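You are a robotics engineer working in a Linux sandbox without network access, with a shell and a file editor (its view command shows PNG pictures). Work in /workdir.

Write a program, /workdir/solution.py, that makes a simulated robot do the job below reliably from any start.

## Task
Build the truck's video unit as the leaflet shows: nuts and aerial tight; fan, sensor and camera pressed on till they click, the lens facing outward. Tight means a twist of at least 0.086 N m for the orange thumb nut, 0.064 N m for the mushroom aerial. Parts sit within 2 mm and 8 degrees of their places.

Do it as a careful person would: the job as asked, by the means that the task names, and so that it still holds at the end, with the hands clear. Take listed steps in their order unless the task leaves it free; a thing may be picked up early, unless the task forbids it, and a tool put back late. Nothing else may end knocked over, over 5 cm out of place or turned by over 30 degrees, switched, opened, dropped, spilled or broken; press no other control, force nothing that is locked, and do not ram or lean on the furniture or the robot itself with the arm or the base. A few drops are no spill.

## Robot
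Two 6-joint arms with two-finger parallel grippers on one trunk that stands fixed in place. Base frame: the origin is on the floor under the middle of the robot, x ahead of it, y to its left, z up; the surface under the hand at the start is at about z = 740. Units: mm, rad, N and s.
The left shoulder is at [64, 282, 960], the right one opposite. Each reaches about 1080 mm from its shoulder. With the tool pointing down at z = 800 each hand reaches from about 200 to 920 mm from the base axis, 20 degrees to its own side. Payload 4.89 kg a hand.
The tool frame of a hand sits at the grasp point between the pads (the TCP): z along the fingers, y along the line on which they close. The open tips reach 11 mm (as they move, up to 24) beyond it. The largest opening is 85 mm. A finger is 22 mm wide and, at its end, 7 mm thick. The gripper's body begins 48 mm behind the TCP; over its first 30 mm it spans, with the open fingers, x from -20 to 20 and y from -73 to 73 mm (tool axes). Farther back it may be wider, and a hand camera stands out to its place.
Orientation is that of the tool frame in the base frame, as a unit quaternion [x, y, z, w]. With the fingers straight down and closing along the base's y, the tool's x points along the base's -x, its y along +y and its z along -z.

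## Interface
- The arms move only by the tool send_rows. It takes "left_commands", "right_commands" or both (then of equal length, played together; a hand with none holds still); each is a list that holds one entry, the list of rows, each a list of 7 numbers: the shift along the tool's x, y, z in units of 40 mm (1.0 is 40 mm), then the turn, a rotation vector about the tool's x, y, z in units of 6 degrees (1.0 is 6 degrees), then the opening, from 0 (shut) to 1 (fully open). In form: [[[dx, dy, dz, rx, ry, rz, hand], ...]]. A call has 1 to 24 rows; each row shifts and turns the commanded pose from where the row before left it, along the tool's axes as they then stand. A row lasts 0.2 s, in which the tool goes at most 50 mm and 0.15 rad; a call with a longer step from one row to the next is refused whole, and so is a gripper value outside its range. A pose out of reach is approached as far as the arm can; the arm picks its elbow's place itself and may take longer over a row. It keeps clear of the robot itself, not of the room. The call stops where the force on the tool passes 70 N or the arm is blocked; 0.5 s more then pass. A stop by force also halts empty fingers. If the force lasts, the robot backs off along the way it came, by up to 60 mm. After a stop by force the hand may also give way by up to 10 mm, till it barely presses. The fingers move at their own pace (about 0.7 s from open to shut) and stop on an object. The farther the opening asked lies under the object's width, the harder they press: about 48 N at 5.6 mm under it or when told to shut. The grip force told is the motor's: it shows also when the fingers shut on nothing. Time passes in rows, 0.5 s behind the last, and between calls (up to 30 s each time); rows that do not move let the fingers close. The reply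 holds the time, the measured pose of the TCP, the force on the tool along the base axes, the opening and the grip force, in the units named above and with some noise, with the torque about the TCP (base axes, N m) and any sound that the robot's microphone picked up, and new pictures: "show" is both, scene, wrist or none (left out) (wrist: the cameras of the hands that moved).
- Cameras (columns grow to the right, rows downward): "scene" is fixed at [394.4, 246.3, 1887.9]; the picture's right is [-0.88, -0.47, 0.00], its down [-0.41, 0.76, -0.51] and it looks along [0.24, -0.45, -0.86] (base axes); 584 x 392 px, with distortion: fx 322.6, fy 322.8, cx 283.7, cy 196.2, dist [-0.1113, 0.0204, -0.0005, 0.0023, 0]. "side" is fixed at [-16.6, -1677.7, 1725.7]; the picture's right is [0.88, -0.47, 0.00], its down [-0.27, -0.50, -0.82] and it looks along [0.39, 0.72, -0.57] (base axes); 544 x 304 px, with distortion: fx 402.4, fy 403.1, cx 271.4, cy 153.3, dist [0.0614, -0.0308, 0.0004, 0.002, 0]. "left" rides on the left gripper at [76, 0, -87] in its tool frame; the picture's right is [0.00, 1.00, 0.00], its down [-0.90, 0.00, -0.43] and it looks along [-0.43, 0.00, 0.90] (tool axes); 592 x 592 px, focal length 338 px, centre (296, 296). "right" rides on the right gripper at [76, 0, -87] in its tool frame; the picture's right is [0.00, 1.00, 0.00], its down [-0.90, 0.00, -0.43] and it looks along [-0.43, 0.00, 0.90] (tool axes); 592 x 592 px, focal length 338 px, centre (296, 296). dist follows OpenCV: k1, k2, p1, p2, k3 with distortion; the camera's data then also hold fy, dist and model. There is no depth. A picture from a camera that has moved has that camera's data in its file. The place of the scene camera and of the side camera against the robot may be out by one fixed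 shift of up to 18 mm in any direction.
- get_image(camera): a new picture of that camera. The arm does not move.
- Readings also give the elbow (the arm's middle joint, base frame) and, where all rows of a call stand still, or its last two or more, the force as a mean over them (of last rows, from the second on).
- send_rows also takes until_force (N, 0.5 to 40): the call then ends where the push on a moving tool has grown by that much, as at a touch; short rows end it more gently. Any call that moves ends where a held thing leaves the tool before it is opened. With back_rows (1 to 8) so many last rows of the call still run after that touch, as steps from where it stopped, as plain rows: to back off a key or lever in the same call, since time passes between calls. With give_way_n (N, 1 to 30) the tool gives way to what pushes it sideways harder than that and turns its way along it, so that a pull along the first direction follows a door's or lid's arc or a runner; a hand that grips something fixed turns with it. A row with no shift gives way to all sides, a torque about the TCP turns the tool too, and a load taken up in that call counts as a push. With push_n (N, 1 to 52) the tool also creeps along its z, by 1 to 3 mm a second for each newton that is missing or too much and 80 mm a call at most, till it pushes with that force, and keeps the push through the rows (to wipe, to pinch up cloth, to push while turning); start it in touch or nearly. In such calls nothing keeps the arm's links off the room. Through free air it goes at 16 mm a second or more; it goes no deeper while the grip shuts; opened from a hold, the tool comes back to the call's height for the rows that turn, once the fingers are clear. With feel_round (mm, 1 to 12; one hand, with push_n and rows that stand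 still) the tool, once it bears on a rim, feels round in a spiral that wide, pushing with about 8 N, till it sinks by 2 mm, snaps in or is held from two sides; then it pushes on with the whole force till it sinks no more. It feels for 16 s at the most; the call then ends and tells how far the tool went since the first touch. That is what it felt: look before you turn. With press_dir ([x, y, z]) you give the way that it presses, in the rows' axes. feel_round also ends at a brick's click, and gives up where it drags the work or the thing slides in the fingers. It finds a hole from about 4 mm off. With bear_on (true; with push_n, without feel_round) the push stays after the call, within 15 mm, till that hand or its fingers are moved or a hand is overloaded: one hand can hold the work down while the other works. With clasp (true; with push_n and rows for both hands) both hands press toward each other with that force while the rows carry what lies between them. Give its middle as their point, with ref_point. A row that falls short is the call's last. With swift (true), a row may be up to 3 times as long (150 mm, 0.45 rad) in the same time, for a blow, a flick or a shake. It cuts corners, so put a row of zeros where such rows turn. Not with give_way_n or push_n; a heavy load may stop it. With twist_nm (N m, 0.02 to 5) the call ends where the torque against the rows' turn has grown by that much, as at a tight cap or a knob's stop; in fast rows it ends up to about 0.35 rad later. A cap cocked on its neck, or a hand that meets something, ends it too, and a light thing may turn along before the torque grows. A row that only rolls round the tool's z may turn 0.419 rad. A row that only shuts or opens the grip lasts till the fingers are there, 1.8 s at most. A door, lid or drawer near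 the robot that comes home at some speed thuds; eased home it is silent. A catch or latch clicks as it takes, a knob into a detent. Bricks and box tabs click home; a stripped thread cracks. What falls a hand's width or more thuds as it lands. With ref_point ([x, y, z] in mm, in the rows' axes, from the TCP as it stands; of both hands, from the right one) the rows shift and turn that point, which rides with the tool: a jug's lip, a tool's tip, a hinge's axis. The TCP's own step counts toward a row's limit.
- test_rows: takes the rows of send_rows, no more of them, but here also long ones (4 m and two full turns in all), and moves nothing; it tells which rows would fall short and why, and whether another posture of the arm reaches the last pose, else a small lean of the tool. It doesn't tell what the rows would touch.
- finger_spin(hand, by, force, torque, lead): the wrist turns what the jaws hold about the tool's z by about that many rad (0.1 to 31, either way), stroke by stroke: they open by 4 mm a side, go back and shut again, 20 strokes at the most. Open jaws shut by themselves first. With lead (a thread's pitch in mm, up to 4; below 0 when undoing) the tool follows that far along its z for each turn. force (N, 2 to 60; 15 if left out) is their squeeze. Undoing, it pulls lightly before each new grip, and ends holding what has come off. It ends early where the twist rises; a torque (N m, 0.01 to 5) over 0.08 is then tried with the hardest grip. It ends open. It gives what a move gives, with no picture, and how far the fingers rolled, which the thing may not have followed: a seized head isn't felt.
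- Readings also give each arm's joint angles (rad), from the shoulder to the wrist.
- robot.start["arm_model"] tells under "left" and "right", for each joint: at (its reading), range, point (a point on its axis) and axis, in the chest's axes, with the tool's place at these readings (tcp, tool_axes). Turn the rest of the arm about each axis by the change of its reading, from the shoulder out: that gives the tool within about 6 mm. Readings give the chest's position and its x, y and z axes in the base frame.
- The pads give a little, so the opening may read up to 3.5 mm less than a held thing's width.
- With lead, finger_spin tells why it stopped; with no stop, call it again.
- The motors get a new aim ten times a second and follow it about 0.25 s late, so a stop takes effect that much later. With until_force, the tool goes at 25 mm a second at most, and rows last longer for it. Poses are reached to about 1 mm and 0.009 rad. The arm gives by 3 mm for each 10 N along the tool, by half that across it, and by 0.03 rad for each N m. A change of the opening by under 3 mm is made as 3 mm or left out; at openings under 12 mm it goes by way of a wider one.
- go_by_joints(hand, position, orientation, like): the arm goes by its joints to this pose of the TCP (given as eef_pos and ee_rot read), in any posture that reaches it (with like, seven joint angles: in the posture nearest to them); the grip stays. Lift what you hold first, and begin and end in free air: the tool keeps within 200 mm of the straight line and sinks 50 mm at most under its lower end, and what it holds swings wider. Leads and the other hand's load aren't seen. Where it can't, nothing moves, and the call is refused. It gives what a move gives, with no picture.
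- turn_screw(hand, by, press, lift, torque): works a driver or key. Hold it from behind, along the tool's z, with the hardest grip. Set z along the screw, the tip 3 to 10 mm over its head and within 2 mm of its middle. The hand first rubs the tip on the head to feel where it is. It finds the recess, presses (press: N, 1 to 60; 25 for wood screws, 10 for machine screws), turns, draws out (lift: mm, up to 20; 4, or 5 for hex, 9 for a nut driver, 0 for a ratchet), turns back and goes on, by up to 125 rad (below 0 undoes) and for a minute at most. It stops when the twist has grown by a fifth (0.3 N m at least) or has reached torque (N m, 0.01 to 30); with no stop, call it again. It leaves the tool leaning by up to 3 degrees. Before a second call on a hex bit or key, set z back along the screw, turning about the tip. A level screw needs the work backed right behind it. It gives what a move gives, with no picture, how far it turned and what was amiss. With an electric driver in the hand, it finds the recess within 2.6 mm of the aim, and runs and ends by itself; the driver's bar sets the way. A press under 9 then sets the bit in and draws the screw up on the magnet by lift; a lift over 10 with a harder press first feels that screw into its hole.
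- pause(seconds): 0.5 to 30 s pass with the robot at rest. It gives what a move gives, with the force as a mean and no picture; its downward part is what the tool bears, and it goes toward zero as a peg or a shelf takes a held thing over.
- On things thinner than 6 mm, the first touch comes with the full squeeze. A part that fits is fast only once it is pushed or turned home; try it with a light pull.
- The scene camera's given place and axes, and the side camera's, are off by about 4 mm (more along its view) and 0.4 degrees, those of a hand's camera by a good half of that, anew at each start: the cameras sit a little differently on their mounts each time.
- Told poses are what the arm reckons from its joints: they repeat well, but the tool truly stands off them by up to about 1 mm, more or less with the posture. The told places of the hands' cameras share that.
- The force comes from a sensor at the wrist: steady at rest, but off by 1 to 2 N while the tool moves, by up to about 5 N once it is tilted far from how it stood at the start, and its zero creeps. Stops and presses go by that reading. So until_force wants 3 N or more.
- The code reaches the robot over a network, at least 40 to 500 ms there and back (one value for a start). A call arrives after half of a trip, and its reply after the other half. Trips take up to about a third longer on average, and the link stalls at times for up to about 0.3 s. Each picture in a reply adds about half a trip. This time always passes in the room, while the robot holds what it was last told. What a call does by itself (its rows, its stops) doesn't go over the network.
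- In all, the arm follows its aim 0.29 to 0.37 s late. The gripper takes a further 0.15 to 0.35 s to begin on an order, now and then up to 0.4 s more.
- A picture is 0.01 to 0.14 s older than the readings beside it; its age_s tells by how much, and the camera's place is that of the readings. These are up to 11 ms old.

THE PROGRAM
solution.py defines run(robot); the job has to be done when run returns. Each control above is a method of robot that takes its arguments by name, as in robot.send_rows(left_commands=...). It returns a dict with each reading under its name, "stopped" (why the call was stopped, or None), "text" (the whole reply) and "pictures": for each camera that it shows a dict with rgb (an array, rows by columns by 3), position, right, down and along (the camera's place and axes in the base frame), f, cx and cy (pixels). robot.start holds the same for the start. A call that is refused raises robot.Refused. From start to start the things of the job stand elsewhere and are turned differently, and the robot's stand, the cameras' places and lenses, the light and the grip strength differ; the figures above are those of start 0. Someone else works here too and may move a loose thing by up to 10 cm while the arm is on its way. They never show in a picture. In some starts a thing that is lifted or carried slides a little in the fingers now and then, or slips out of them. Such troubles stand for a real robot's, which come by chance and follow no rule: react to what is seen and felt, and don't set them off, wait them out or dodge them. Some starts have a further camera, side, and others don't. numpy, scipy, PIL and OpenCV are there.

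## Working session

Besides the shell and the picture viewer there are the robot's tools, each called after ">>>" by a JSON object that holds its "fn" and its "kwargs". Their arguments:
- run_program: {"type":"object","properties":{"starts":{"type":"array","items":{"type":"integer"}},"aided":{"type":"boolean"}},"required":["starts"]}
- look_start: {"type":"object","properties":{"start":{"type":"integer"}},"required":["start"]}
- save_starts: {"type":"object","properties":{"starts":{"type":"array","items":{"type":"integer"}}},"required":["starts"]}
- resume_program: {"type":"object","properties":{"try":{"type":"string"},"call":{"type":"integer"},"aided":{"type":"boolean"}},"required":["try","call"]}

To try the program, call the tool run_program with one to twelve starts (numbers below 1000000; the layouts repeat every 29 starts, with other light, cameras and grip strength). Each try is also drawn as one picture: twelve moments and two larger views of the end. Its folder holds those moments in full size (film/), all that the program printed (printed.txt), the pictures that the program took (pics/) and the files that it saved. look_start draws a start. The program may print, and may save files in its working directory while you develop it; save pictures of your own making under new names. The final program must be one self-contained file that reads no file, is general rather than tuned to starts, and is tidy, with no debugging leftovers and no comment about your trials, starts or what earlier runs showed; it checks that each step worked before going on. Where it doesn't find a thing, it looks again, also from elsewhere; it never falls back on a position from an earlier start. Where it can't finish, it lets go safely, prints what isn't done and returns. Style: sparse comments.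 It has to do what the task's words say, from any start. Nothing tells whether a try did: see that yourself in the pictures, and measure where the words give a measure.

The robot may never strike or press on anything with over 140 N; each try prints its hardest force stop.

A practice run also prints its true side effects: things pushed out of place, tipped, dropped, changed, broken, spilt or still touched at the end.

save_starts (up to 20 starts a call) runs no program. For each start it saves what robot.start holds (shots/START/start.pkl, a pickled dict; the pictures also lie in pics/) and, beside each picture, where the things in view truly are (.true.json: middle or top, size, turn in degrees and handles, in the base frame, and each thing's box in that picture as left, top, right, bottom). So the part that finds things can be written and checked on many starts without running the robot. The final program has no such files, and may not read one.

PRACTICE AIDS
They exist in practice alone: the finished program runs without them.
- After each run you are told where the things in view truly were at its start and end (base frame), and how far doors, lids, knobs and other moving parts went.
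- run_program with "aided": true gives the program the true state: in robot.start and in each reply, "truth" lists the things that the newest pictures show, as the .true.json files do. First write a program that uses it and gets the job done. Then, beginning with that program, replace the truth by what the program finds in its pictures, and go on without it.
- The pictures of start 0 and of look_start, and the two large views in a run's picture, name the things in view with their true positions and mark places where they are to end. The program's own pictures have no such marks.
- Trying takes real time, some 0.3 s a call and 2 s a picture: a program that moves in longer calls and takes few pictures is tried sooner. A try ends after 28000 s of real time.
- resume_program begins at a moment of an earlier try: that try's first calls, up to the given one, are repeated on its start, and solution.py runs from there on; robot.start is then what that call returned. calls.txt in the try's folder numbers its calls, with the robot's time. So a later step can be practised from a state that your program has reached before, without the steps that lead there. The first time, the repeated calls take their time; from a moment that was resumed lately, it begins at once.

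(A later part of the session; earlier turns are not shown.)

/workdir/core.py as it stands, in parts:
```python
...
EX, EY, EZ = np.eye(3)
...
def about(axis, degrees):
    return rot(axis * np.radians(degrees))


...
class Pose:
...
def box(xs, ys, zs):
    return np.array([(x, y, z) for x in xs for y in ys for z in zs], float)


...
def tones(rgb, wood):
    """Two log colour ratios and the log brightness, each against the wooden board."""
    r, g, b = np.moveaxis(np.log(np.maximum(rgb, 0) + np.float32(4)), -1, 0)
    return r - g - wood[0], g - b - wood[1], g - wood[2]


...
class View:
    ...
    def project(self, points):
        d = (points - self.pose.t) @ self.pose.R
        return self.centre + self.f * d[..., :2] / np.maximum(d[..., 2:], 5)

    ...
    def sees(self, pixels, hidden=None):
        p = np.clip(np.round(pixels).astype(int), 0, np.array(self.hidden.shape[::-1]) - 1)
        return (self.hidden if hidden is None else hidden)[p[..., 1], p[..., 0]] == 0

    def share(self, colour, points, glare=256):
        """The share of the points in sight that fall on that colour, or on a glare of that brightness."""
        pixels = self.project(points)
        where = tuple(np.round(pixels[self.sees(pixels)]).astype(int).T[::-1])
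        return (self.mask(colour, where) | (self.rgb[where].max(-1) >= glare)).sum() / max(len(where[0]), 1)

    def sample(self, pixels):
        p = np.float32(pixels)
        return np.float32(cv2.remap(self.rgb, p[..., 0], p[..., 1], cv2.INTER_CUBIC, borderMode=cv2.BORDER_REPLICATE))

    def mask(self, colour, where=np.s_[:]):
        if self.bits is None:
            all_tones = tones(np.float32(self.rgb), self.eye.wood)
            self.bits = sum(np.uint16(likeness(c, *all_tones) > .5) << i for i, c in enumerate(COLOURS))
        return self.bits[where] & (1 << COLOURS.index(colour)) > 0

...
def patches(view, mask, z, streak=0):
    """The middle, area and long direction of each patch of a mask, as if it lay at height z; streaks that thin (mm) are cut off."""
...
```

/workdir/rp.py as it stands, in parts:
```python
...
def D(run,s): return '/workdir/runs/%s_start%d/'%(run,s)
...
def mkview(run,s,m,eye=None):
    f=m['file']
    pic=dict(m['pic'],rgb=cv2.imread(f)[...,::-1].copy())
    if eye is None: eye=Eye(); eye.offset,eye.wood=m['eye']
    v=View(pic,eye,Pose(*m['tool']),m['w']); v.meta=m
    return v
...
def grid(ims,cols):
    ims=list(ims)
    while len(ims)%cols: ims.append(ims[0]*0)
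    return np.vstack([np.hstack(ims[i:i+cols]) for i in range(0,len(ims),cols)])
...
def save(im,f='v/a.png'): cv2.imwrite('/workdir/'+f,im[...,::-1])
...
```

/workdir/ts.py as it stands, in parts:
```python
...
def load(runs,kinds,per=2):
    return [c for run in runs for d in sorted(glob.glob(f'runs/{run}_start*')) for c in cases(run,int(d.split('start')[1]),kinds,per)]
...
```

>>> {"fn": "run_program", "kwargs": {"starts": [153,154,155,156,157,158,159,160,161,162,163,164], "aided": true}}

```text
start 153: the program ran to its end; ended at 1932 s after 877 calls; force stops 0; side effects: none; picture: runs/026_start153/film.png
truly, at the start (base frame, mm): red grommet middle [577.0, -42.0, 751.0], turned -56.0 degrees; brass standoff middle [615.0, -164.0, 753.0], turned 41.0 degrees; red grommet middle [730.0, 294.0, 751.0], turned -51.0 degrees; brass standoff middle [761.0, -187.0, 753.0], turned 131.0 degrees; red grommet middle [534.0, 173.0, 745.0], turned -132.0 degrees; brass standoff middle [725.0, -97.0, 753.0], turned -95.0 degrees; red grommet middle [754.0, 183.0, 751.0], turned 78.0 degrees; brass standoff middle [767.0, 85.0, 753.0], turned 31.0 degrees; green power board middle [761.0, -35.0, 752.0], turned -29.0 degrees; purple transmitter board middle [635.0, -77.0, 756.0], turned -32.0 degrees; orange thumb nut middle [797.0, -146.0, 748.0], turned 95.0 degrees; orange thumb nut middle [681.0, 207.0, 754.0], turned 15.0 degrees; round fan middle [775.0, 288.0, 751.0], turned -17.0 degrees; white camera middle [603.0, 162.0, 760.0], turned -125.0 degrees; yellow position sensor middle [577.0, 69.0, 753.0], turned 110.0 degrees; mushroom aerial middle [688.0, -142.0, 755.0], turned 156.0 degrees
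truly, at the end (base frame, mm): red grommet middle [645.0, 34.0, 756.0], turned -141.0 degrees; brass standoff middle [645.0, 34.0, 770.0], turned 42.0 degrees; red grommet middle [685.0, 34.0, 756.0], turned -49.0 degrees; red grommet middle [646.0, 75.0, 756.0], turned -111.0 degrees; brass standoff middle [685.0, 35.0, 770.0], turned -112.0 degrees; brass standoff middle [645.0, 75.0, 770.0], turned 25.0 degrees; green power board middle [665.0, 54.0, 767.0], turned -90.0 degrees; purple transmitter board middle [665.0, 55.0, 787.0], turned -90.0 degrees; orange thumb nut middle [686.0, 34.0, 789.0], turned -105.0 degrees; orange thumb nut middle [646.0, 74.0, 789.0], turned 44.0 degrees; round fan middle [665.0, 55.0, 795.0], turned 75.0 degrees; white camera middle [665.0, 117.0, 765.0], turned -90.0 degrees; yellow position sensor middle [649.0, -4.0, 758.0], turned 129.0 degrees; mushroom aerial middle [683.0, -8.0, 789.0], turned -72.0 degrees; caddy middle [582.0, 417.0, 757.0], turned -90.0 degrees; folded club t-shirt middle [601.0, -328.0, 771.0], turned -89.0 degrees
dropped green board; trying again
dropped purple board; trying again
dropped fan; trying again
dropped fan; trying again
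dropped sensor; trying again
dropped sensor; trying again
placed 16 t 1931 cpu 100

start 154: the program ran to its end; ended at 1616 s after 876 calls; force stops 0; side effects: none; picture: runs/026_start154/film.png
truly, at the start (base frame, mm): red grommet middle [587.0, 174.0, 745.0], turned -98.0 degrees; brass standoff middle [809.0, 127.0, 753.0], turned -14.0 degrees; red grommet middle [717.0, 154.0, 751.0], turned -40.0 degrees; brass standoff middle [764.0, -191.0, 753.0], turned 135.0 degrees; red grommet middle [752.0, 182.0, 751.0], turned 144.0 degrees; brass standoff middle [611.0, -18.0, 753.0], turned -24.0 degrees; red grommet middle [844.0, 108.0, 745.0], turned 169.0 degrees; brass standoff middle [581.0, -163.0, 747.0], turned -62.0 degrees; green power board middle [599.0, 65.0, 752.0], turned 20.0 degrees; purple transmitter board middle [695.0, -136.0, 756.0], turned -23.0 degrees; orange thumb nut middle [676.0, 171.0, 754.0], turned 136.0 degrees; orange thumb nut middle [689.0, 224.0, 754.0], turned 83.0 degrees; round fan middle [582.0, 239.0, 745.0], turned 162.0 degrees; white camera middle [758.0, 282.0, 760.0], turned 6.0 degrees; yellow position sensor middle [581.0, -109.0, 747.0], turned 29.0 degrees; mushroom aerial middle [811.0, -12.0, 753.0], turned -1.0 degrees
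truly, at the end (base frame, mm): red grommet middle [698.0, 35.0, 756.0], turned -77.0 degrees; brass standoff middle [698.0, 34.0, 770.0], turned -83.0 degrees; green power board middle [717.0, 54.0, 767.0], turned -90.0 degrees; purple transmitter board middle [718.0, 55.0, 787.0], turned -90.0 degrees; orange thumb nut middle [697.0, 75.0, 789.0], turned 48.0 degrees; orange thumb nut middle [738.0, 35.0, 789.0], turned 77.0 degrees; round fan middle [718.0, 55.0, 795.0], turned 22.0 degrees; white camera middle [717.0, 118.0, 765.0], turned -91.0 degrees; yellow position sensor middle [705.0, 95.0, 763.0], turned -22.0 degrees; mushroom aerial middle [735.0, -7.0, 789.0], turned 110.0 degrees; caddy middle [632.0, 417.0, 757.0], turned -90.0 degrees; folded club t-shirt middle [651.0, -328.0, 771.0], turned -89.0 degrees; folded club t-shirt middle [649.0, -336.0, 750.0], turned -91.0 degrees
dropped green board; trying again
dropped purple board; trying again
dropped fan; trying again
dropped fan; trying again
dropped sensor; trying again
there is no way to take the sensor; trying again
there is no way to take the sensor; trying again
there is no way to take the sensor; trying again
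there is no way to take the sensor; trying again
there is no way to take the sensor; trying again
there is no way to take the sensor
GAVE UP sensor
placed 15 t 1616 cpu 82

start 155: the program ran to its end; ended at 1783 s after 908 calls; force stops 0; side effects: none; picture: runs/026_start155/film.png
truly, at the start (base frame, mm): red grommet middle [701.0, 175.0, 751.0], turned -49.0 degrees; brass standoff middle [619.0, -159.0, 753.0], turned 1.0 degrees; red grommet middle [484.0, 62.0, 745.0], turned -166.0 degrees; brass standoff middle [536.0, -145.0, 753.0], turned 26.0 degrees; red grommet middle [510.0, -12.0, 751.0], turned -176.0 degrees; brass standoff middle [694.0, -192.0, 753.0], turned 138.0 degrees; red grommet middle [670.0, 134.0, 751.0], turned 130.0 degrees; brass standoff middle [493.0, -54.0, 745.0], turned -90.0 degrees; green power board middle [487.0, 220.0, 751.0], turned 15.0 degrees; purple transmitter board middle [681.0, -110.0, 756.0], turned 82.0 degrees; orange thumb nut middle [548.0, 77.0, 754.0], turned 114.0 degrees; orange thumb nut middle [695.0, 222.0, 754.0], turned 62.0 degrees; round fan middle [580.0, 236.0, 751.0], turned 107.0 degrees; white camera middle [572.0, 287.0, 760.0], turned 27.0 degrees; yellow position sensor middle [722.0, -20.0, 753.0], turned -70.0 degrees; mushroom aerial middle [680.0, 40.0, 755.0], turned 153.0 degrees
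truly, at the end (base frame, mm): red grommet middle [594.0, 36.0, 756.0], turned -180.0 degrees; brass standoff middle [594.0, 36.0, 770.0], turned 134.0 degrees; green power board middle [613.0, 55.0, 767.0], turned -90.0 degrees; purple transmitter board middle [613.0, 56.0, 787.0], turned -90.0 degrees; orange thumb nut middle [594.0, 76.0, 789.0], turned 78.0 degrees; orange thumb nut middle [634.0, 36.0, 789.0], turned 61.0 degrees; round fan middle [613.0, 56.0, 795.0], turned 107.0 degrees; white camera middle [613.0, 119.0, 765.0], turned -90.0 degrees; yellow position sensor middle [633.0, 15.0, 763.0], turned -94.0 degrees; mushroom aerial middle [631.0, -6.0, 789.0], turned 89.0 degrees; caddy middle [532.0, 417.0, 757.0], turned -90.0 degrees; folded club t-shirt middle [551.0, -328.0, 771.0], turned -89.0 degrees; folded club t-shirt middle [549.0, -336.0, 750.0], turned -91.0 degrees; stopwatch middle [671.0, 437.0, 748.0], turned -82.0 degrees; transponder middle [665.0, 360.0, 748.0], turned -102.0 degrees; thermometer middle [749.0, 360.0, 749.0], turned -84.0 degrees
dropped green board; trying again
the fingers did not get the standoff; trying again
dropped purple board; trying again
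dropped fan; trying again
dropped fan; trying again
dropped sensor; trying again
there is no way to take the sensor; trying again
there is no way to take the sensor; trying again
there is no way to take the sensor; trying again
there is no way to take the sensor; trying again
there is no way to take the sensor; trying again
there is no way to take the sensor
GAVE UP sensor
placed 15 t 1783 cpu 102

start 156: the program ran to its end; ended at 2270 s after 1305 calls; force stops 0; side effects: video aerial on the floor; picture: runs/026_start156/film.png
truly, at the start (base frame, mm): red grommet middle [639.0, 121.0, 745.0], turned 112.0 degrees; brass standoff middle [824.0, 113.0, 753.0], turned 63.0 degrees; red grommet middle [835.0, 7.0, 751.0], turned -26.0 degrees; brass standoff middle [711.0, 85.0, 753.0], turned 1.0 degrees; red grommet middle [642.0, 200.0, 746.0], turned 91.0 degrees; brass standoff middle [631.0, -107.0, 747.0], turned -157.0 degrees; red grommet middle [843.0, 258.0, 751.0], turned -114.0 degrees; brass standoff middle [711.0, -11.0, 753.0], turned 125.0 degrees; green power board middle [782.0, 219.0, 752.0], turned -176.0 degrees; purple transmitter board middle [826.0, -81.0, 756.0], turned 116.0 degrees; orange thumb nut middle [634.0, -12.0, 748.0], turned -26.0 degrees; orange thumb nut middle [655.0, 159.0, 754.0], turned -143.0 degrees; round fan middle [839.0, 74.0, 751.0], turned 15.0 degrees; white camera middle [767.0, 300.0, 760.0], turned 31.0 degrees; yellow position sensor middle [899.0, -104.0, 747.0], turned -94.0 degrees; mushroom aerial middle [683.0, 37.0, 755.0], turned -45.0 degrees
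truly, at the end (base frame, mm): red grommet middle [748.0, 73.0, 756.0], turned 130.0 degrees; red grommet middle [788.0, 33.0, 756.0], turned -52.0 degrees; brass standoff middle [748.0, 73.0, 770.0], turned 66.0 degrees; brass standoff middle [748.0, 33.0, 770.0], turned 90.0 degrees; green power board middle [768.0, 54.0, 767.0], turned -90.0 degrees; purple transmitter board middle [768.0, 53.0, 787.0], turned -90.0 degrees; orange thumb nut middle [788.0, 33.0, 789.0], turned 72.0 degrees; orange thumb nut middle [748.0, 73.0, 789.0], turned 42.0 degrees; round fan middle [768.0, 53.0, 795.0], turned 45.0 degrees; white camera middle [769.0, 116.0, 765.0], turned -90.0 degrees; yellow position sensor middle [751.0, -5.0, 758.0], turned 132.0 degrees; mushroom aerial middle [286.0, 22.0, 9.0], turned -123.0 degrees; caddy middle [682.0, 417.0, 757.0], turned -90.0 degrees; folded club t-shirt middle [701.0, -328.0, 771.0], turned -89.0 degrees; folded club t-shirt middle [699.0, -336.0, 750.0], turned -91.0 degrees
dropped green board; trying again
the left arm was stopped: stopped in row 9 (left hand): the arm was blocked (forearm on something outside); the commanded pose is now the measured one; trying again
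the fingers did not get the green board; trying again
the left arm was stopped: stopped in row 7 (left hand): the arm was blocked (forearm on something outside); the commanded pose is now the measured one; trying again
dropped purple board; trying again
dropped fan; trying again
dropped fan; trying again
the fan could not be taken the right way up; trying again
dropped sensor; trying again
dropped sensor; trying again
there is no way to take the sensor; trying again
there is no way to take the sensor; trying again
GAVE UP aerial
placed 15 t 2270 cpu 191

start 157: the program ran to its end; ended at 1693 s after 883 calls; force stops 0; side effects: none; picture: runs/026_start157/film.png
truly, at the start (base frame, mm): red grommet middle [712.0, 107.0, 751.0], turned 25.0 degrees; brass standoff middle [890.0, 26.0, 745.0], turned 93.0 degrees; red grommet middle [640.0, -26.0, 746.0], turned -85.0 degrees; brass standoff middle [865.0, -4.0, 753.0], turned 113.0 degrees; red grommet middle [705.0, -29.0, 751.0], turned -94.0 degrees; brass standoff middle [633.0, -112.0, 747.0], turned -134.0 degrees; red grommet middle [670.0, 185.0, 751.0], turned 93.0 degrees; brass standoff middle [723.0, -190.0, 753.0], turned -178.0 degrees; green power board middle [728.0, 202.0, 752.0], turned -27.0 degrees; purple transmitter board middle [638.0, 49.0, 754.0], turned 49.0 degrees; orange thumb nut middle [866.0, 323.0, 748.0], turned -168.0 degrees; orange thumb nut middle [868.0, 240.0, 754.0], turned 77.0 degrees; round fan middle [840.0, 180.0, 751.0], turned -90.0 degrees; white camera middle [635.0, 176.0, 754.0], turned 105.0 degrees; yellow position sensor middle [868.0, -163.0, 753.0], turned -161.0 degrees; mushroom aerial middle [846.0, -48.0, 756.0], turned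 145.0 degrees
truly, at the end (base frame, mm): brass standoff middle [748.0, 34.0, 770.0], turned -36.0 degrees; red grommet middle [748.0, 34.0, 756.0], turned 146.0 degrees; red grommet middle [788.0, 31.0, 756.0], turned 107.0 degrees; green power board middle [770.0, 52.0, 767.0], turned -95.0 degrees; purple transmitter board middle [769.0, 52.0, 787.0], turned -95.0 degrees; orange thumb nut middle [751.0, 74.0, 789.0], turned -163.0 degrees; orange thumb nut middle [788.0, 31.0, 789.0], turned 88.0 degrees; round fan middle [769.0, 52.0, 795.0], turned 65.0 degrees; white camera middle [775.0, 115.0, 765.0], turned -94.0 degrees; yellow position sensor middle [748.0, -4.0, 758.0], turned 50.0 degrees; mushroom aerial middle [782.0, -11.0, 789.0], turned 72.0 degrees; caddy middle [682.0, 417.0, 757.0], turned -90.0 degrees; folded club t-shirt middle [701.0, -328.0, 771.0], turned -89.0 degrees; folded club t-shirt middle [699.0, -336.0, 750.0], turned -91.0 degrees
dropped green board; trying again
dropped purple board; trying again
dropped fan; trying again
dropped fan; trying again
dropped sensor; trying again
dropped sensor; trying again
placed 16 t 1692 cpu 97

start 158: the program ran to its end; ended at 1996 s after 901 calls; force stops 0; side effects: none; picture: runs/026_start158/film.png
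truly, at the start (base frame, mm): red grommet middle [759.0, 119.0, 751.0], turned -51.0 degrees; brass standoff middle [788.0, -66.0, 747.0], turned 142.0 degrees; red grommet middle [584.0, -65.0, 751.0], turned -30.0 degrees; brass standoff middle [774.0, 84.0, 753.0], turned 10.0 degrees; red grommet middle [767.0, 251.0, 751.0], turned -120.0 degrees; brass standoff middle [561.0, 108.0, 753.0], turned -64.0 degrees; red grommet middle [765.0, 297.0, 751.0], turned 96.0 degrees; brass standoff middle [787.0, -194.0, 747.0], turned 155.0 degrees; green power board middle [662.0, 201.0, 752.0], turned 8.0 degrees; purple transmitter board middle [644.0, -158.0, 756.0], turned -115.0 degrees; orange thumb nut middle [676.0, -44.0, 754.0], turned 103.0 degrees; orange thumb nut middle [655.0, 258.0, 754.0], turned 167.0 degrees; round fan middle [555.0, -7.0, 751.0], turned -55.0 degrees; white camera middle [750.0, 47.0, 760.0], turned 88.0 degrees; yellow position sensor middle [548.0, -104.0, 751.0], turned -3.0 degrees; mushroom aerial middle [764.0, -136.0, 752.0], turned -78.0 degrees
truly, at the end (base frame, mm): green power board middle [665.0, 54.0, 767.0], turned -90.0 degrees; purple transmitter board middle [665.0, 53.0, 787.0], turned -90.0 degrees; orange thumb nut middle [685.0, 33.0, 789.0], turned -30.0 degrees; orange thumb nut middle [645.0, 73.0, 789.0], turned 49.0 degrees; round fan middle [665.0, 53.0, 795.0], turned -91.0 degrees; white camera middle [665.0, 116.0, 765.0], turned -90.0 degrees; yellow position sensor middle [648.0, -5.0, 758.0], turned 125.0 degrees; mushroom aerial middle [683.0, -9.0, 789.0], turned -40.0 degrees; caddy middle [582.0, 417.0, 757.0], turned -90.0 degrees; folded club t-shirt middle [601.0, -328.0, 771.0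], turned -89.0 degrees; folded club t-shirt middle [599.0, -336.0, 750.0], turned -91.0 degrees; stopwatch middle [721.0, 437.0, 748.0], turned -82.0 degrees; transponder middle [715.0, 360.0, 748.0], turned -102.0 degrees
dropped green board; trying again
dropped purple board; trying again
dropped fan; trying again
dropped fan; trying again
dropped sensor; trying again
dropped sensor; trying again
placed 16 t 1996 cpu 123

start 159: the program ran to its end; ended at 2026 s after 966 calls; force stops 0; side effects: none; picture: runs/026_start159/film.png
truly, at the start (base frame, mm): red grommet middle [818.0, 229.0, 751.0], turned -176.0 degrees; brass standoff middle [638.0, -4.0, 747.0], turned -109.0 degrees; red grommet middle [701.0, -9.0, 751.0], turned -132.0 degrees; brass standoff middle [643.0, -92.0, 747.0], turned 169.0 degrees; red grommet middle [660.0, 134.0, 751.0], turned -123.0 degrees; brass standoff middle [811.0, -171.0, 753.0], turned 4.0 degrees; green power board middle [753.0, 285.0, 752.0], turned -178.0 degrees; purple transmitter board middle [879.0, -99.0, 756.0], turned 0.0 degrees; orange thumb nut middle [889.0, -187.0, 748.0], turned -14.0 degrees; orange thumb nut middle [655.0, 65.0, 754.0], turned 9.0 degrees; round fan middle [841.0, 58.0, 751.0], turned 110.0 degrees; white camera middle [702.0, 104.0, 760.0], turned 119.0 degrees; yellow position sensor middle [786.0, -102.0, 753.0], turned 30.0 degrees; mushroom aerial middle [893.0, 36.0, 753.0], turned 70.0 degrees; folded club t-shirt middle [701.0, -328.0, 771.0], turned -89.0 degrees; folded club t-shirt middle [699.0, -336.0, 750.0], turned -91.0 degrees
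truly, at the end (base frame, mm): red grommet middle [782.0, 34.0, 756.0], turned -160.0 degrees; brass standoff middle [743.0, 34.0, 770.0], turned -27.0 degrees; red grommet middle [743.0, 34.0, 756.0], turned 169.0 degrees; green power board middle [762.0, 54.0, 767.0], turned -90.0 degrees; purple transmitter board middle [762.0, 54.0, 787.0], turned -90.0 degrees; orange thumb nut middle [783.0, 34.0, 789.0], turned -133.0 degrees; orange thumb nut middle [743.0, 74.0, 789.0], turned 57.0 degrees; round fan middle [762.0, 54.0, 795.0], turned 52.0 degrees; white camera middle [763.0, 117.0, 765.0], turned -90.0 degrees; yellow position sensor middle [773.0, 95.0, 763.0], turned 0.0 degrees; mushroom aerial middle [780.0, -8.0, 789.0], turned 109.0 degrees; caddy middle [682.0, 417.0, 757.0], turned -90.0 degrees; folded club t-shirt middle [701.0, -328.0, 771.0], turned -89.0 degrees; folded club t-shirt middle [699.0, -336.0, 750.0], turned -91.0 degrees
dropped green board; trying again
dropped purple board; trying again
dropped fan; trying again
dropped fan; trying again
dropped sensor; trying again
there is no way to take the sensor; trying again
there is no way to take the sensor; trying again
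there is no way to take the sensor; trying again
there is no way to take the sensor; trying again
there is no way to take the sensor; trying again
there is no way to take the sensor
GAVE UP sensor
placed 15 t 2026 cpu 147

start 160: the program ran to its end; ended at 1706 s after 836 calls; force stops 0; side effects: none; picture: runs/026_start160/film.png
truly, at the start (base frame, mm): red grommet middle [770.0, 288.0, 751.0], turned 117.0 degrees; brass standoff middle [598.0, 156.0, 753.0], turned -16.0 degrees; red grommet middle [773.0, 121.0, 751.0], turned 71.0 degrees; brass standoff middle [583.0, 114.0, 753.0], turned 39.0 degrees; red grommet middle [620.0, -107.0, 751.0], turned 68.0 degrees; brass standoff middle [597.0, 48.0, 753.0], turned 114.0 degrees; red grommet middle [728.0, -75.0, 751.0], turned -8.0 degrees; brass standoff middle [604.0, -10.0, 753.0], turned -41.0 degrees; green power board middle [656.0, 245.0, 752.0], turned 171.0 degrees; purple transmitter board middle [531.0, -31.0, 753.0], turned 172.0 degrees; orange thumb nut middle [562.0, 48.0, 754.0], turned 165.0 degrees; orange thumb nut middle [734.0, 285.0, 754.0], turned -41.0 degrees; round fan middle [543.0, 178.0, 749.0], turned 121.0 degrees; white camera middle [787.0, 249.0, 758.0], turned -57.0 degrees; yellow position sensor middle [788.0, -112.0, 750.0], turned 176.0 degrees; mushroom aerial middle [749.0, 5.0, 755.0], turned -91.0 degrees
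truly, at the end (base frame, mm): red grommet middle [648.0, 39.0, 756.0], turned 68.0 degrees; brass standoff middle [648.0, 38.0, 770.0], turned -34.0 degrees; green power board middle [668.0, 57.0, 767.0], turned -92.0 degrees; purple transmitter board middle [668.0, 57.0, 787.0], turned -92.0 degrees; orange thumb nut middle [649.0, 78.0, 789.0], turned 43.0 degrees; orange thumb nut middle [688.0, 37.0, 789.0], turned 72.0 degrees; round fan middle [668.0, 57.0, 795.0], turned 124.0 degrees; white camera middle [671.0, 120.0, 765.0], turned -92.0 degrees; yellow position sensor middle [649.0, 0.0, 758.0], turned -25.0 degrees; mushroom aerial middle [683.0, -5.0, 789.0], turned 108.0 degrees; caddy middle [582.0, 417.0, 757.0], turned -90.0 degrees; folded club t-shirt middle [601.0, -328.0, 771.0], turned -89.0 degrees; folded club t-shirt middle [599.0, -336.0, 750.0], turned -91.0 degrees; stopwatch middle [721.0, 437.0, 748.0], turned -82.0 degrees; transponder middle [715.0, 360.0, 748.0], turned -102.0 degrees
dropped green board; trying again
the fingers did not get the standoff; trying again
dropped purple board; trying again
dropped fan; trying again
dropped fan; trying again
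dropped sensor; trying again
dropped sensor; trying again
placed 16 t 1706 cpu 80

start 161: the program ran to its end; ended at 2079 s after 1145 calls; force stops 0; side effects: none; picture: runs/026_start161/film.png
truly, at the start (base frame, mm): red grommet middle [816.0, 240.0, 751.0], turned 164.0 degrees; brass standoff middle [706.0, -81.0, 753.0], turned -147.0 degrees; red grommet middle [638.0, 306.0, 745.0], turned 45.0 degrees; brass standoff middle [635.0, 239.0, 747.0], turned -46.0 degrees; red grommet middle [822.0, -103.0, 751.0], turned 73.0 degrees; brass standoff middle [859.0, -172.0, 753.0], turned -96.0 degrees; red grommet middle [631.0, -132.0, 745.0], turned 92.0 degrees; brass standoff middle [642.0, 28.0, 745.0], turned -89.0 degrees; green power board middle [876.0, 171.0, 752.0], turned 71.0 degrees; purple transmitter board middle [718.0, -143.0, 756.0], turned -76.0 degrees; orange thumb nut middle [660.0, 125.0, 754.0], turned -26.0 degrees; orange thumb nut middle [855.0, 251.0, 754.0], turned 42.0 degrees; round fan middle [880.0, -36.0, 751.0], turned 44.0 degrees; white camera middle [749.0, 316.0, 761.0], turned 90.0 degrees; yellow position sensor middle [805.0, -168.0, 753.0], turned -144.0 degrees; mushroom aerial middle [695.0, 20.0, 755.0], turned 68.0 degrees
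truly, at the end (base frame, mm): red grommet middle [788.0, 31.0, 756.0], turned 161.0 degrees; red grommet middle [750.0, 72.0, 756.0], turned 33.0 degrees; brass standoff middle [750.0, 72.0, 770.0], turned 50.0 degrees; red grommet middle [789.0, 71.0, 756.0], turned 69.0 degrees; brass standoff middle [790.0, 71.0, 770.0], turned -164.0 degrees; green power board middle [769.0, 52.0, 767.0], turned -92.0 degrees; purple transmitter board middle [768.0, 51.0, 787.0], turned -92.0 degrees; orange thumb nut middle [750.0, 73.0, 789.0], turned 49.0 degrees; orange thumb nut middle [788.0, 31.0, 789.0], turned 89.0 degrees; round fan middle [748.0, 250.0, 751.0], turned 156.0 degrees; white camera middle [772.0, 115.0, 765.0], turned -92.0 degrees; yellow position sensor middle [750.0, -6.0, 758.0], turned -108.0 degrees; mushroom aerial middle [783.0, -11.0, 789.0], turned -86.0 degrees; caddy middle [682.0, 417.0, 757.0], turned -90.0 degrees; folded club t-shirt middle [702.0, -328.0, 771.0], turned -89.0 degrees; folded club t-shirt middle [699.0, -336.0, 750.0], turned -91.0 degrees
the fingers did not get the grommet; trying again
dropped green board; trying again
dropped purple board; trying again
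dropped fan; trying again
dropped fan; trying again
there is no way to take the fan; trying again
the fingers met something over the aerial; trying again
there is no way to take the fan; trying again
there is no way to take the fan; trying again
the fan could not be taken the right way up
GAVE UP fan
dropped sensor; trying again
the right arm was stopped: stopped in row 3 (right hand): the arm was blocked (forearm on something outside); the commanded pose is now the measured one; trying again
the sensor does not reach its place as it is held; trying again
placed 15 t 2079 cpu 160

start 162: the program ran to its end; ended at 1692 s after 917 calls; force stops 0; side effects: none; picture: runs/026_start162/film.png
truly, at the start (base frame, mm): brass standoff middle [577.0, -136.0, 753.0], turned -18.0 degrees; red grommet middle [437.0, 60.0, 745.0], turned 68.0 degrees; brass standoff middle [610.0, -68.0, 753.0], turned 121.0 degrees; red grommet middle [623.0, -14.0, 751.0], turned 92.0 degrees; brass standoff middle [646.0, -67.0, 753.0], turned -105.0 degrees; brass standoff middle [664.0, 10.0, 753.0], turned 177.0 degrees; green power board middle [544.0, 193.0, 752.0], turned -90.0 degrees; purple transmitter board middle [565.0, -80.0, 756.0], turned -90.0 degrees; orange thumb nut middle [580.0, -185.0, 754.0], turned 38.0 degrees; orange thumb nut middle [509.0, 90.0, 754.0], turned 112.0 degrees; round fan middle [670.0, 175.0, 751.0], turned 149.0 degrees; white camera middle [543.0, 251.0, 760.0], turned 130.0 degrees; yellow position sensor middle [629.0, -119.0, 753.0], turned 41.0 degrees; mushroom aerial middle [501.0, 32.0, 756.0], turned -119.0 degrees; tachometer middle [710.0, 435.0, 749.0], turned -95.0 degrees; thermometer middle [699.0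, 360.0, 749.0], turned -84.0 degrees
truly, at the end (base frame, mm): green power board middle [563.0, 52.0, 767.0], turned -90.0 degrees; purple transmitter board middle [563.0, 53.0, 787.0], turned -90.0 degrees; orange thumb nut middle [544.0, 73.0, 789.0], turned 134.0 degrees; orange thumb nut middle [584.0, 33.0, 789.0], turned 98.0 degrees; round fan middle [490.0, 59.0, 751.0], turned -111.0 degrees; white camera middle [564.0, 116.0, 765.0], turned -90.0 degrees; yellow position sensor middle [547.0, -5.0, 758.0], turned -153.0 degrees; mushroom aerial middle [581.0, -9.0, 789.0], turned -72.0 degrees; folded club t-shirt middle [501.0, -328.0, 771.0], turned -89.0 degrees; caddy middle [482.0, 417.0, 757.0], turned -90.0 degrees; folded club t-shirt middle [499.0, -336.0, 750.0], turned -91.0 degrees; stopwatch middle [621.0, 437.0, 748.0], turned -82.0 degrees; transponder middle [615.0, 360.0, 748.0], turned -102.0 degrees; thermometer middle [699.0, 360.0, 749.0], turned -84.0 degrees; tachometer middle [710.0, 435.0, 749.0], turned -95.0 degrees
the fingers did not get the grommet; trying again
dropped green board; trying again
dropped purple board; trying again
dropped fan; trying again
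dropped fan; trying again
GAVE UP fan
dropped sensor; trying again
dropped sensor; trying again
placed 15 t 1692 cpu 123

start 163: the program ran to its end; ended at 142 s after 109 calls; force stops 0; side effects: none; picture: runs/026_start163/film.png
truly, at the start (base frame, mm): red grommet middle [627.0, 289.0, 751.0], turned -4.0 degrees; brass standoff middle [617.0, -42.0, 753.0], turned 142.0 degrees; red grommet middle [551.0, 152.0, 751.0], turned -170.0 degrees; brass standoff middle [639.0, -191.0, 753.0], turned 13.0 degrees; red grommet middle [621.0, 216.0, 751.0], turned 127.0 degrees; red grommet middle [695.0, 127.0, 745.0], turned 123.0 degrees; green power board middle [555.0, 248.0, 752.0], turned 164.0 degrees; purple transmitter board middle [473.0, 18.0, 756.0], turned -65.0 degrees; orange thumb nut middle [670.0, -44.0, 754.0], turned -89.0 degrees; orange thumb nut middle [667.0, -11.0, 754.0], turned -174.0 degrees; round fan middle [447.0, 87.0, 750.0], turned -161.0 degrees; white camera middle [688.0, 180.0, 758.0], turned -41.0 degrees; yellow position sensor middle [620.0, -100.0, 753.0], turned -81.0 degrees; mushroom aerial middle [455.0, -106.0, 752.0], turned 163.0 degrees; orange club t-shirt middle [782.0, -321.0, 779.0], its own corners (two of the hem, then the upper outer ends) [[777.0, -402.0, 746.0], [759.0, -326.0, 745.0], [880.0, -305.0, 745.0], [709.0, -382.0, 747.0]], the middle of its top edge [835.0, -230.0, 745.0], 17% lying open; washing basket middle [792.0, -330.0, 782.0], turned 0.0 degrees
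truly, at the end (base frame, mm): red grommet middle [627.0, 289.0, 751.0], turned -4.0 degrees; brass standoff middle [617.0, -42.0, 753.0], turned 142.0 degrees; red grommet middle [551.0, 152.0, 751.0], turned -170.0 degrees; brass standoff middle [639.0, -191.0, 753.0], turned 13.0 degrees; red grommet middle [621.0, 216.0, 751.0], turned 127.0 degrees; red grommet middle [695.0, 127.0, 745.0], turned 123.0 degrees; brass standoff middle [440.0, -180.0, 747.0], turned 130.0 degrees; green power board middle [555.0, 248.0, 752.0], turned 164.0 degrees; purple transmitter board middle [473.0, 18.0, 756.0], turned -65.0 degrees; orange thumb nut middle [670.0, -44.0, 754.0], turned -89.0 degrees; orange thumb nut middle [667.0, -11.0, 754.0], turned -174.0 degrees; round fan middle [447.0, 87.0, 750.0], turned -161.0 degrees; white camera middle [688.0, 180.0, 758.0], turned -41.0 degrees; yellow position sensor middle [620.0, -100.0, 753.0], turned -81.0 degrees; mushroom aerial middle [455.0, -106.0, 752.0], turned 163.0 degrees; folded club t-shirt middle [501.0, -328.0, 771.0], turned -89.0 degrees
the mount was not found; trying again
the mount was not found; trying again
the mount was not found; trying again
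the mount was not found; trying again
the mount was not found; trying again
the mount was not found; trying again
the mount was not found
Not done: grommet, grommet, grommet, grommet, green board, standoff, standoff, standoff, standoff, purple board, nut, nut, fan, camera, sensor, aerial
placed 0 t 142 cpu 1

start 164: the program ran to its end; ended at 1690 s after 954 calls; force stops 0; side effects: none; picture: runs/026_start164/film.png
truly, at the start (base frame, mm): red grommet middle [729.0, 208.0, 751.0], turned -130.0 degrees; brass standoff middle [733.0, 296.0, 753.0], turned 77.0 degrees; red grommet middle [622.0, 71.0, 751.0], turned -41.0 degrees; brass standoff middle [849.0, -82.0, 747.0], turned 139.0 degrees; red grommet middle [776.0, 142.0, 751.0], turned 48.0 degrees; brass standoff middle [822.0, 132.0, 753.0], turned 152.0 degrees; red grommet middle [627.0, 111.0, 751.0], turned -132.0 degrees; brass standoff middle [774.0, 72.0, 753.0], turned -177.0 degrees; green power board middle [580.0, 212.0, 750.0], turned 129.0 degrees; purple transmitter board middle [604.0, -8.0, 756.0], turned -174.0 degrees; orange thumb nut middle [849.0, -19.0, 748.0], turned 35.0 degrees; orange thumb nut middle [856.0, 179.0, 748.0], turned -175.0 degrees; round fan middle [737.0, -72.0, 751.0], turned 48.0 degrees; white camera middle [771.0, 193.0, 760.0], turned -108.0 degrees; yellow position sensor middle [599.0, -99.0, 752.0], turned 86.0 degrees; mushroom aerial middle [824.0, -168.0, 753.0], turned 47.0 degrees
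truly, at the end (base frame, mm): green power board middle [716.0, 54.0, 767.0], turned -90.0 degrees; purple transmitter board middle [716.0, 54.0, 787.0], turned -89.0 degrees; orange thumb nut middle [696.0, 74.0, 789.0], turned 74.0 degrees; orange thumb nut middle [736.0, 34.0, 789.0], turned 134.0 degrees; round fan middle [720.0, 13.0, 767.0], turned -52.0 degrees; white camera middle [715.0, 117.0, 765.0], turned -90.0 degrees; yellow position sensor middle [699.0, -4.0, 758.0], turned 60.0 degrees; mushroom aerial middle [733.0, -8.0, 789.0], turned -104.0 degrees; caddy middle [632.0, 417.0, 757.0], turned -90.0 degrees; folded club t-shirt middle [651.0, -328.0, 771.0], turned -89.0 degrees; folded club t-shirt middle [649.0, -336.0, 750.0], turned -91.0 degrees
dropped green board; trying again
dropped purple board; trying again
dropped fan; trying again
there is no way to take the fan; trying again
there is no way to take the fan; trying again
there is no way to take the fan; trying again
there is no way to take the fan; trying again
there is no way to take the fan; trying again
GAVE UP fan
dropped sensor; trying again
dropped sensor; trying again
placed 15 t 1690 cpu 165
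```

```bash
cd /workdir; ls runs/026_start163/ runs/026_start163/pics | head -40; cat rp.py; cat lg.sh
```

```text
runs/026_start163/:
calls.txt
film
film.png
log.txt
pics
pics.pkl
printed.txt
solution.py

runs/026_start163/pics:
000_left.json
000_left.png
000_right.json
000_right.png
000_scene.json
000_scene.png
000_side.json
000_side.png
006_right.json
006_right.png
009_right.json
009_right.png
013_right.json
013_right.png
017_right.json
017_right.png
020_right.json
020_right.png
024_right.json
024_right.png
027_right.json
027_right.png
031_right.json
031_right.png
035_right.json
035_right.png
038_right.json
038_right.png
042_right.json
import pickle,zlib,glob,cv2,numpy as np,os,re
import core
from core import *
np.set_printoptions(precision=2,suppress=True,linewidth=200)
def D(run,s): return '/workdir/runs/%s_start%d/'%(run,s)
def pics(run,s):
    P=pickle.load(open(D(run,s)+'pics.pkl','rb'))
    F=sorted((f for f in glob.glob(D(run,s)+'pics/*.png') if '/000_' not in f),key=lambda f:int(f.split('/')[-1].split('_')[0]))
    for m,f in zip(P,F): m['file']=f
    return P
def mkview(run,s,m,eye=None):
    f=m['file']
    pic=dict(m['pic'],rgb=cv2.imread(f)[...,::-1].copy())
    if eye is None: eye=Eye(); eye.offset,eye.wood=m['eye']
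    v=View(pic,eye,Pose(*m['tool']),m['w']); v.meta=m
    return v
def restore(run,s,call):
    seen={}
    def dec(x):
        if isinstance(x,dict) and '__t' in x: return getattr(core,x['__t'])(*dec(x['v']))
        if isinstance(x,dict) and '__c' in x:
            if x['id'] not in seen:
                seen[x['id']]=o=object.__new__(getattr(core,x['__c'])); o.__dict__=dec(x['d'])
            return seen[x['id']]
        if isinstance(x,dict): return {k:dec(v) for k,v in x.items()}
        if isinstance(x,list): return [dec(v) for v in x]
        return x
    cks=sorted(int(f.split('ck_')[1][:-2]) for f in glob.glob(D(run,s)+'ck_*.z'))
    c=max([c for c in cks if c<=call] or cks[:1])
    job=object.__new__(Job); job.__dict__=dec(pickle.loads(zlib.decompress(open(D(run,s)+'ck_%d.z'%c,'rb').read())))
    return job
def grid(ims,cols):
    ims=list(ims)
    while len(ims)%cols: ims.append(ims[0]*0)
    return np.vstack([np.hstack(ims[i:i+cols]) for i in range(0,len(ims),cols)])
def cropat(im,u,h,n):
    A=np.array([[n/(2*h),0,n/2-.5-u[0]*n/(2*h)],[0,n/(2*h),n/2-.5-u[1]*n/(2*h)]])
    return cv2.warpAffine(im,A,(n,n),flags=cv2.INTER_CUBIC)
def draw(view,part,h=None,n=200,centre=None,gain=1):
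    c=part.middle if centre is None else centre
    u=view.project(c); h=(h or 12+HEIGHT[part.kind]*.45+(22 if 'board' in part.kind else 8 if part.kind in('fan','sensor') else 0))*338/view.depth(c)
    im=cropat(np.uint8(np.clip(view.rgb*float(gain),0,255)),u,h,n).copy(); k=n/(2*h)
    for p,X,nn in outline(SHAPES[part.kind],part.pose,view):
        for q in (view.project(X)-u)*k+n/2-.5: cv2.circle(im,tuple(np.int32(q*8)),6,(0,255,255),-1,cv2.LINE_AA,3)
    return im
def label(im,t,y=12): cv2.putText(im,t,(3,y),0,.42,(0,0,0),3); cv2.putText(im,t,(3,y),0,.42,(255,255,255),1); return im
def save(im,f='v/a.png'): cv2.imwrite('/workdir/'+f,im[...,::-1])
NAME={'red grommet':'grommet','brass standoff':'standoff','orange thumb nut':'nut','mushroom aerial':'aerial','green power board':'green board','purple transmitter board':'purple board','round fan':'fan','yellow position sensor':'sensor','white camera':'camera'}
#!/bin/bash
# lg.sh RUN START FROM TO
sed -n "${3:-1},${4:-99999}p" runs/${1}_start${2}/log.txt | grep -v "> height\|find_parts\|> inspect\|> check_\|> plan_grasp\|> let_go\|> take\|> close_on\|> seat_for\|> free_place\|picture\|> locate\|< thread_on\|> fetch" | sed -E 's/(left|right) joints allow[^]]*\]//; s/the force on the tool changed by as much.*got/TOUCH/; s/\(left hand\)//; s/; the commanded pose is now the measured one/ SYNC/; s/^ +//; s/  +/ /g' | cut -c1-${W:-230}
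```

View /workdir/runs/026_start163/film.png

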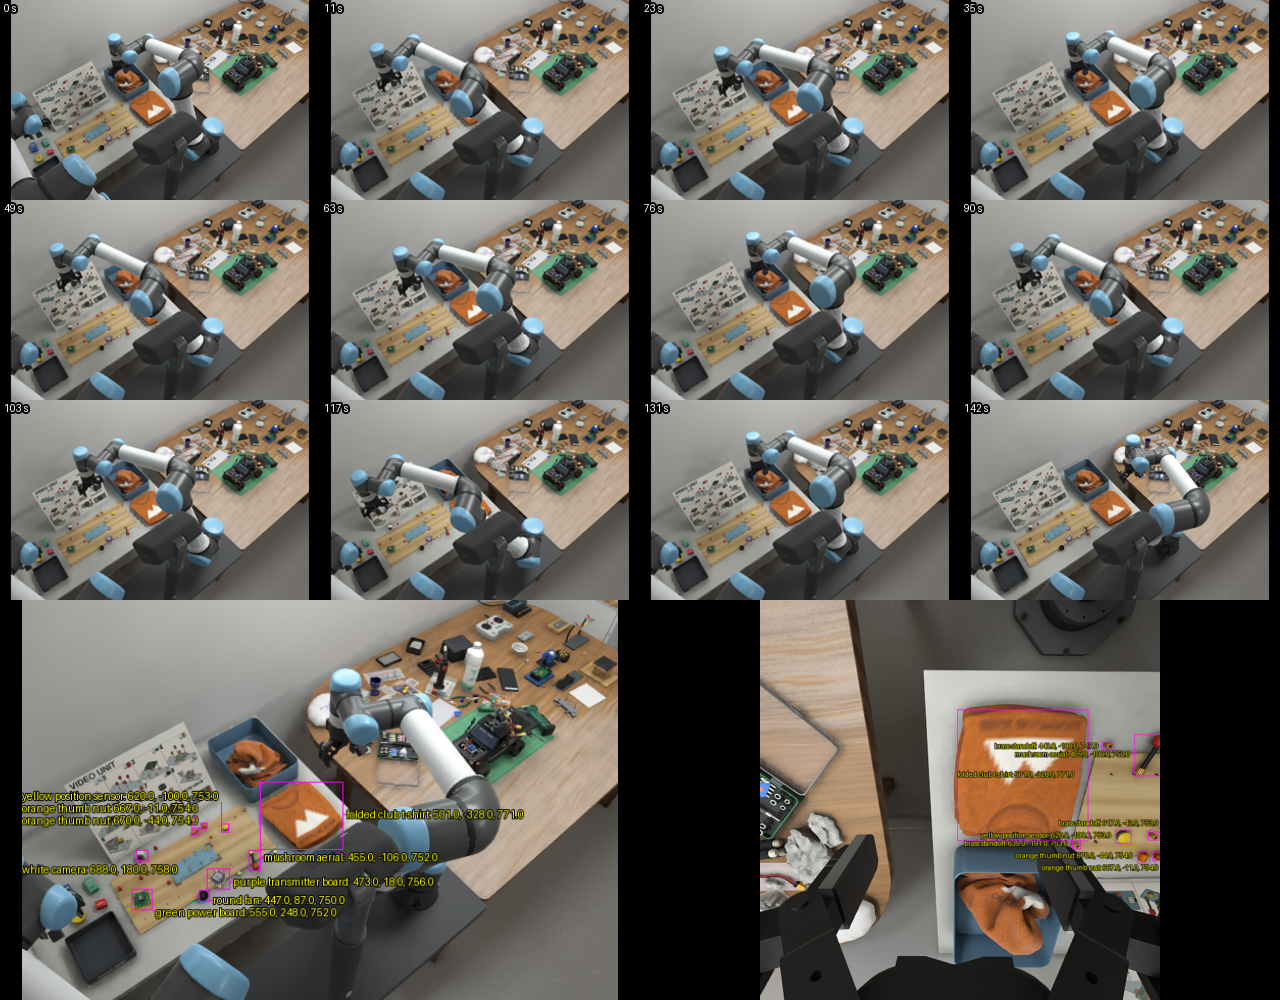

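```bash
cd /workdir && cat > m1.py <<'E'
from rp import *
import json
F=sorted((f for f in glob.glob(D('026',163)+'pics/*.png') if '/000_' not in f),key=lambda f:int(f.split('/')[-1].split('_')[0]))
P=pickle.load(open(D('026',163)+'pics.pkl','rb'))
print(len(P),len(F))
ims=[]
for m,f in list(zip(P,F))[:5]:
    m['file']=f; v=mkview('026',163,m)
    z=751
    around = np.vstack([box(np.linspace(-70, 70, 12), (-50, 50), [-5]), box((-97, 97), np.linspace(-30, 30, 5), [-5])])
    for spot, area, yaw in patches(v, v.mask('blue') & (v.hidden == 0), z):
        if area>1500:
            pose=Pose(about(EZ,yaw),spot); px=v.project(pose(around)); 
            T=np.array(tones(v.sample(px[None])[0][v.sees(px)],v.eye.wood))
            print(f[-14:],spot,round(area/(156*64),2),round(yaw),round(v.share('wood',pose(around)),2),np.median(T,1))
    im=v.rgb.copy(); im2=im.copy(); im2[v.mask('blue')]=(0,0,255); im2[v.mask('wood')]=(0,255,0)
    ims+= [cv2.resize(im,(400,400)),cv2.resize(im2,(400,400))]
save(grid(ims[:4],4))
E
python m1.py
```

```text
35 35
/006_right.png [1026.68 -128.62  751.  ] 1.12 70 0.0 [-0.23 -0.33  0.48]
/006_right.png [1021.23   89.83  751.  ] 2.83 90 0.0 [-0.23 -0.33  0.24]
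/006_right.png [ 935.11 -403.23  751.  ] 0.98 98 0.0 [ 0.23  0.06 -0.17]
/006_right.png [ 878.68 -116.65  751.  ] 0.33 65 0.0 [-0.23 -0.33  0.49]
/006_right.png [856.15 313.87 751.  ] 0.16 69 0.0 [-0.23 -0.33  0.  ]
/006_right.png [ 781.06 -121.91  751.  ] 0.17 90 0.0 [-0.24 -0.34  0.31]
/006_right.png [780.32 -81.42 751.  ] 0.19 90 0.0 [-0.24 -0.34  0.36]
/006_right.png [778.31  10.4  751.  ] 0.2 71 0.0 [-0.23 -0.33  0.41]
/006_right.png [764.95 234.98 751.  ] 0.2 75 0.0 [-0.23 -0.32  0.29]
/006_right.png [ 704.32 -273.59  751.  ] 3.08 35 0.03 [-0.25 -0.35 -0.34]
/006_right.png [563.63  55.26 751.  ] 1.01 89 0.41 [-0.09 -0.06  0.32]
/009_right.png [ 917.93 -129.43  751.  ] 0.27 60 0.05 [-0.23 -0.32  0.4 ]
/009_right.png [790.04 -84.85 751.  ] 0.21 90 0.0 [-0.23 -0.32  0.37]
/009_right.png [786.64   1.57 751.  ] 0.24 66 0.0 [-0.23 -0.32  0.33]
/009_right.png [708.29 415.46 751.  ] 0.84 180 0.0 [-0.24 -0.33  0.09]
/009_right.png [694.43 338.12 751.  ] 0.29 176 0.11 [-0.24 -0.33  0.08]
/009_right.png [ 713.66 -252.91  751.  ] 2.26 21 0.0 [-0.25 -0.35 -0.23]
/009_right.png [563.38  54.23 751.  ] 1.01 90 0.29 [-0.1  -0.07  0.27]
/009_right.png [488.2  347.97 751.  ] 0.84 20 0.05 [-0.24 -0.34  0.1 ]
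/013_right.png [1148.76 -137.41  751.  ] 0.37 168 0.0 [-0.23 -0.33  0.4 ]
/013_right.png [1014.82  386.94  751.  ] 0.2 70 0.0 [-0.23 -0.32  0.2 ]
/013_right.png [ 947.43 -227.64  751.  ] 0.3 143 0.0 [-0.23 -0.34  0.4 ]
/013_right.png [968.13  67.87 751.  ] 3.32 85 0.0 [-0.23 -0.33  0.26]
/013_right.png [ 845.83 -141.48  751.  ] 0.25 68 0.0 [-0.23 -0.33  0.4 ]
/013_right.png [764.34   3.97 751.  ] 0.15 83 0.0 [-0.24 -0.34  0.36]
/013_right.png [756.7  228.79 751.  ] 0.16 78 0.0 [-0.24 -0.33  0.19]
/013_right.png [692.03 335.7  751.  ] 0.35 160 0.12 [-0.24 -0.33  0.04]
/013_right.png [ 838.   -258.35  751.  ] 3.36 160 0.0 [-0.23 -0.34 -0.18]
/013_right.png [565.98  55.32 751.  ] 0.94 90 0.5 [-0.09 -0.05  0.16]
/017_right.png [1043.71   24.79  751.  ] 0.3 43 0.0 [-0.23 -0.32  0.15]
/017_right.png [1011.02  -73.63  751.  ] 0.35 25 0.0 [-0.23 -0.33  0.35]
/017_right.png [ 969.59 -149.08  751.  ] 0.33 169 0.0 [-0.25 -0.34  0.2 ]
/017_right.png [875.85 -70.48 751.  ] 0.21 68 0.0 [-0.23 -0.33  0.38]
/017_right.png [782.39 -58.66 751.  ] 0.2 92 0.0 [-0.24 -0.35  0.17]
/017_right.png [ 782.94 -108.35  751.  ] 0.18 90 0.0 [-0.25 -0.34  0.18]
/017_right.png [ 850.91 -326.07  751.  ] 14.21 180 0.0 [-0.23 -0.33 -0.28]
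/017_right.png [565.04  52.68 751.  ] 0.92 90 0.56 [-0.09 -0.03  0.16]
/020_right.png [1017.32   30.75  751.  ] 0.95 90 0.0 [-0.23 -0.33  0.2 ]
/020_right.png [987.57 157.61 751.  ] 0.17 90 0.0 [-0.23 -0.33  0.36]
/020_right.png [ 882.23 -187.06  751.  ] 0.33 57 0.0 [-0.22 -0.33  0.48]
/020_right.png [860.   249.78 751.  ] 0.17 133 0.0 [-0.23 -0.32  0.31]
/020_right.png [785.97 -95.7  751.  ] 0.19 130 0.0 [-0.23 -0.33  0.37]
/020_right.png [ 773.09 -142.72  751.  ] 0.18 130 0.0 [-0.24 -0.34  0.4 ]
/020_right.png [773.74  -9.3  751.  ] 0.18 77 0.0 [-0.23 -0.34  0.37]
/020_right.png [759.52 219.13 751.  ] 0.21 86 0.03 [-0.24 -0.33  0.25]
/020_right.png [700.83 381.7  751.  ] 0.16 146 0.0 [-0.25 -0.34  0.07]
/020_right.png [711.79 427.32 751.  ] 0.48 169 0.0 [-0.24 -0.33  0.13]
/020_right.png [687.85 347.8  751.  ] 0.27 107 0.0 [-0.24 -0.33  0.14]
/020_right.png [562.04  54.7  751.  ] 1.01 90 0.15 [-0.11 -0.11  0.33]
/020_right.png [493.34 424.41 751.  ] 2.4 90 0.0 [-0.29 -0.42 -0.89]
```

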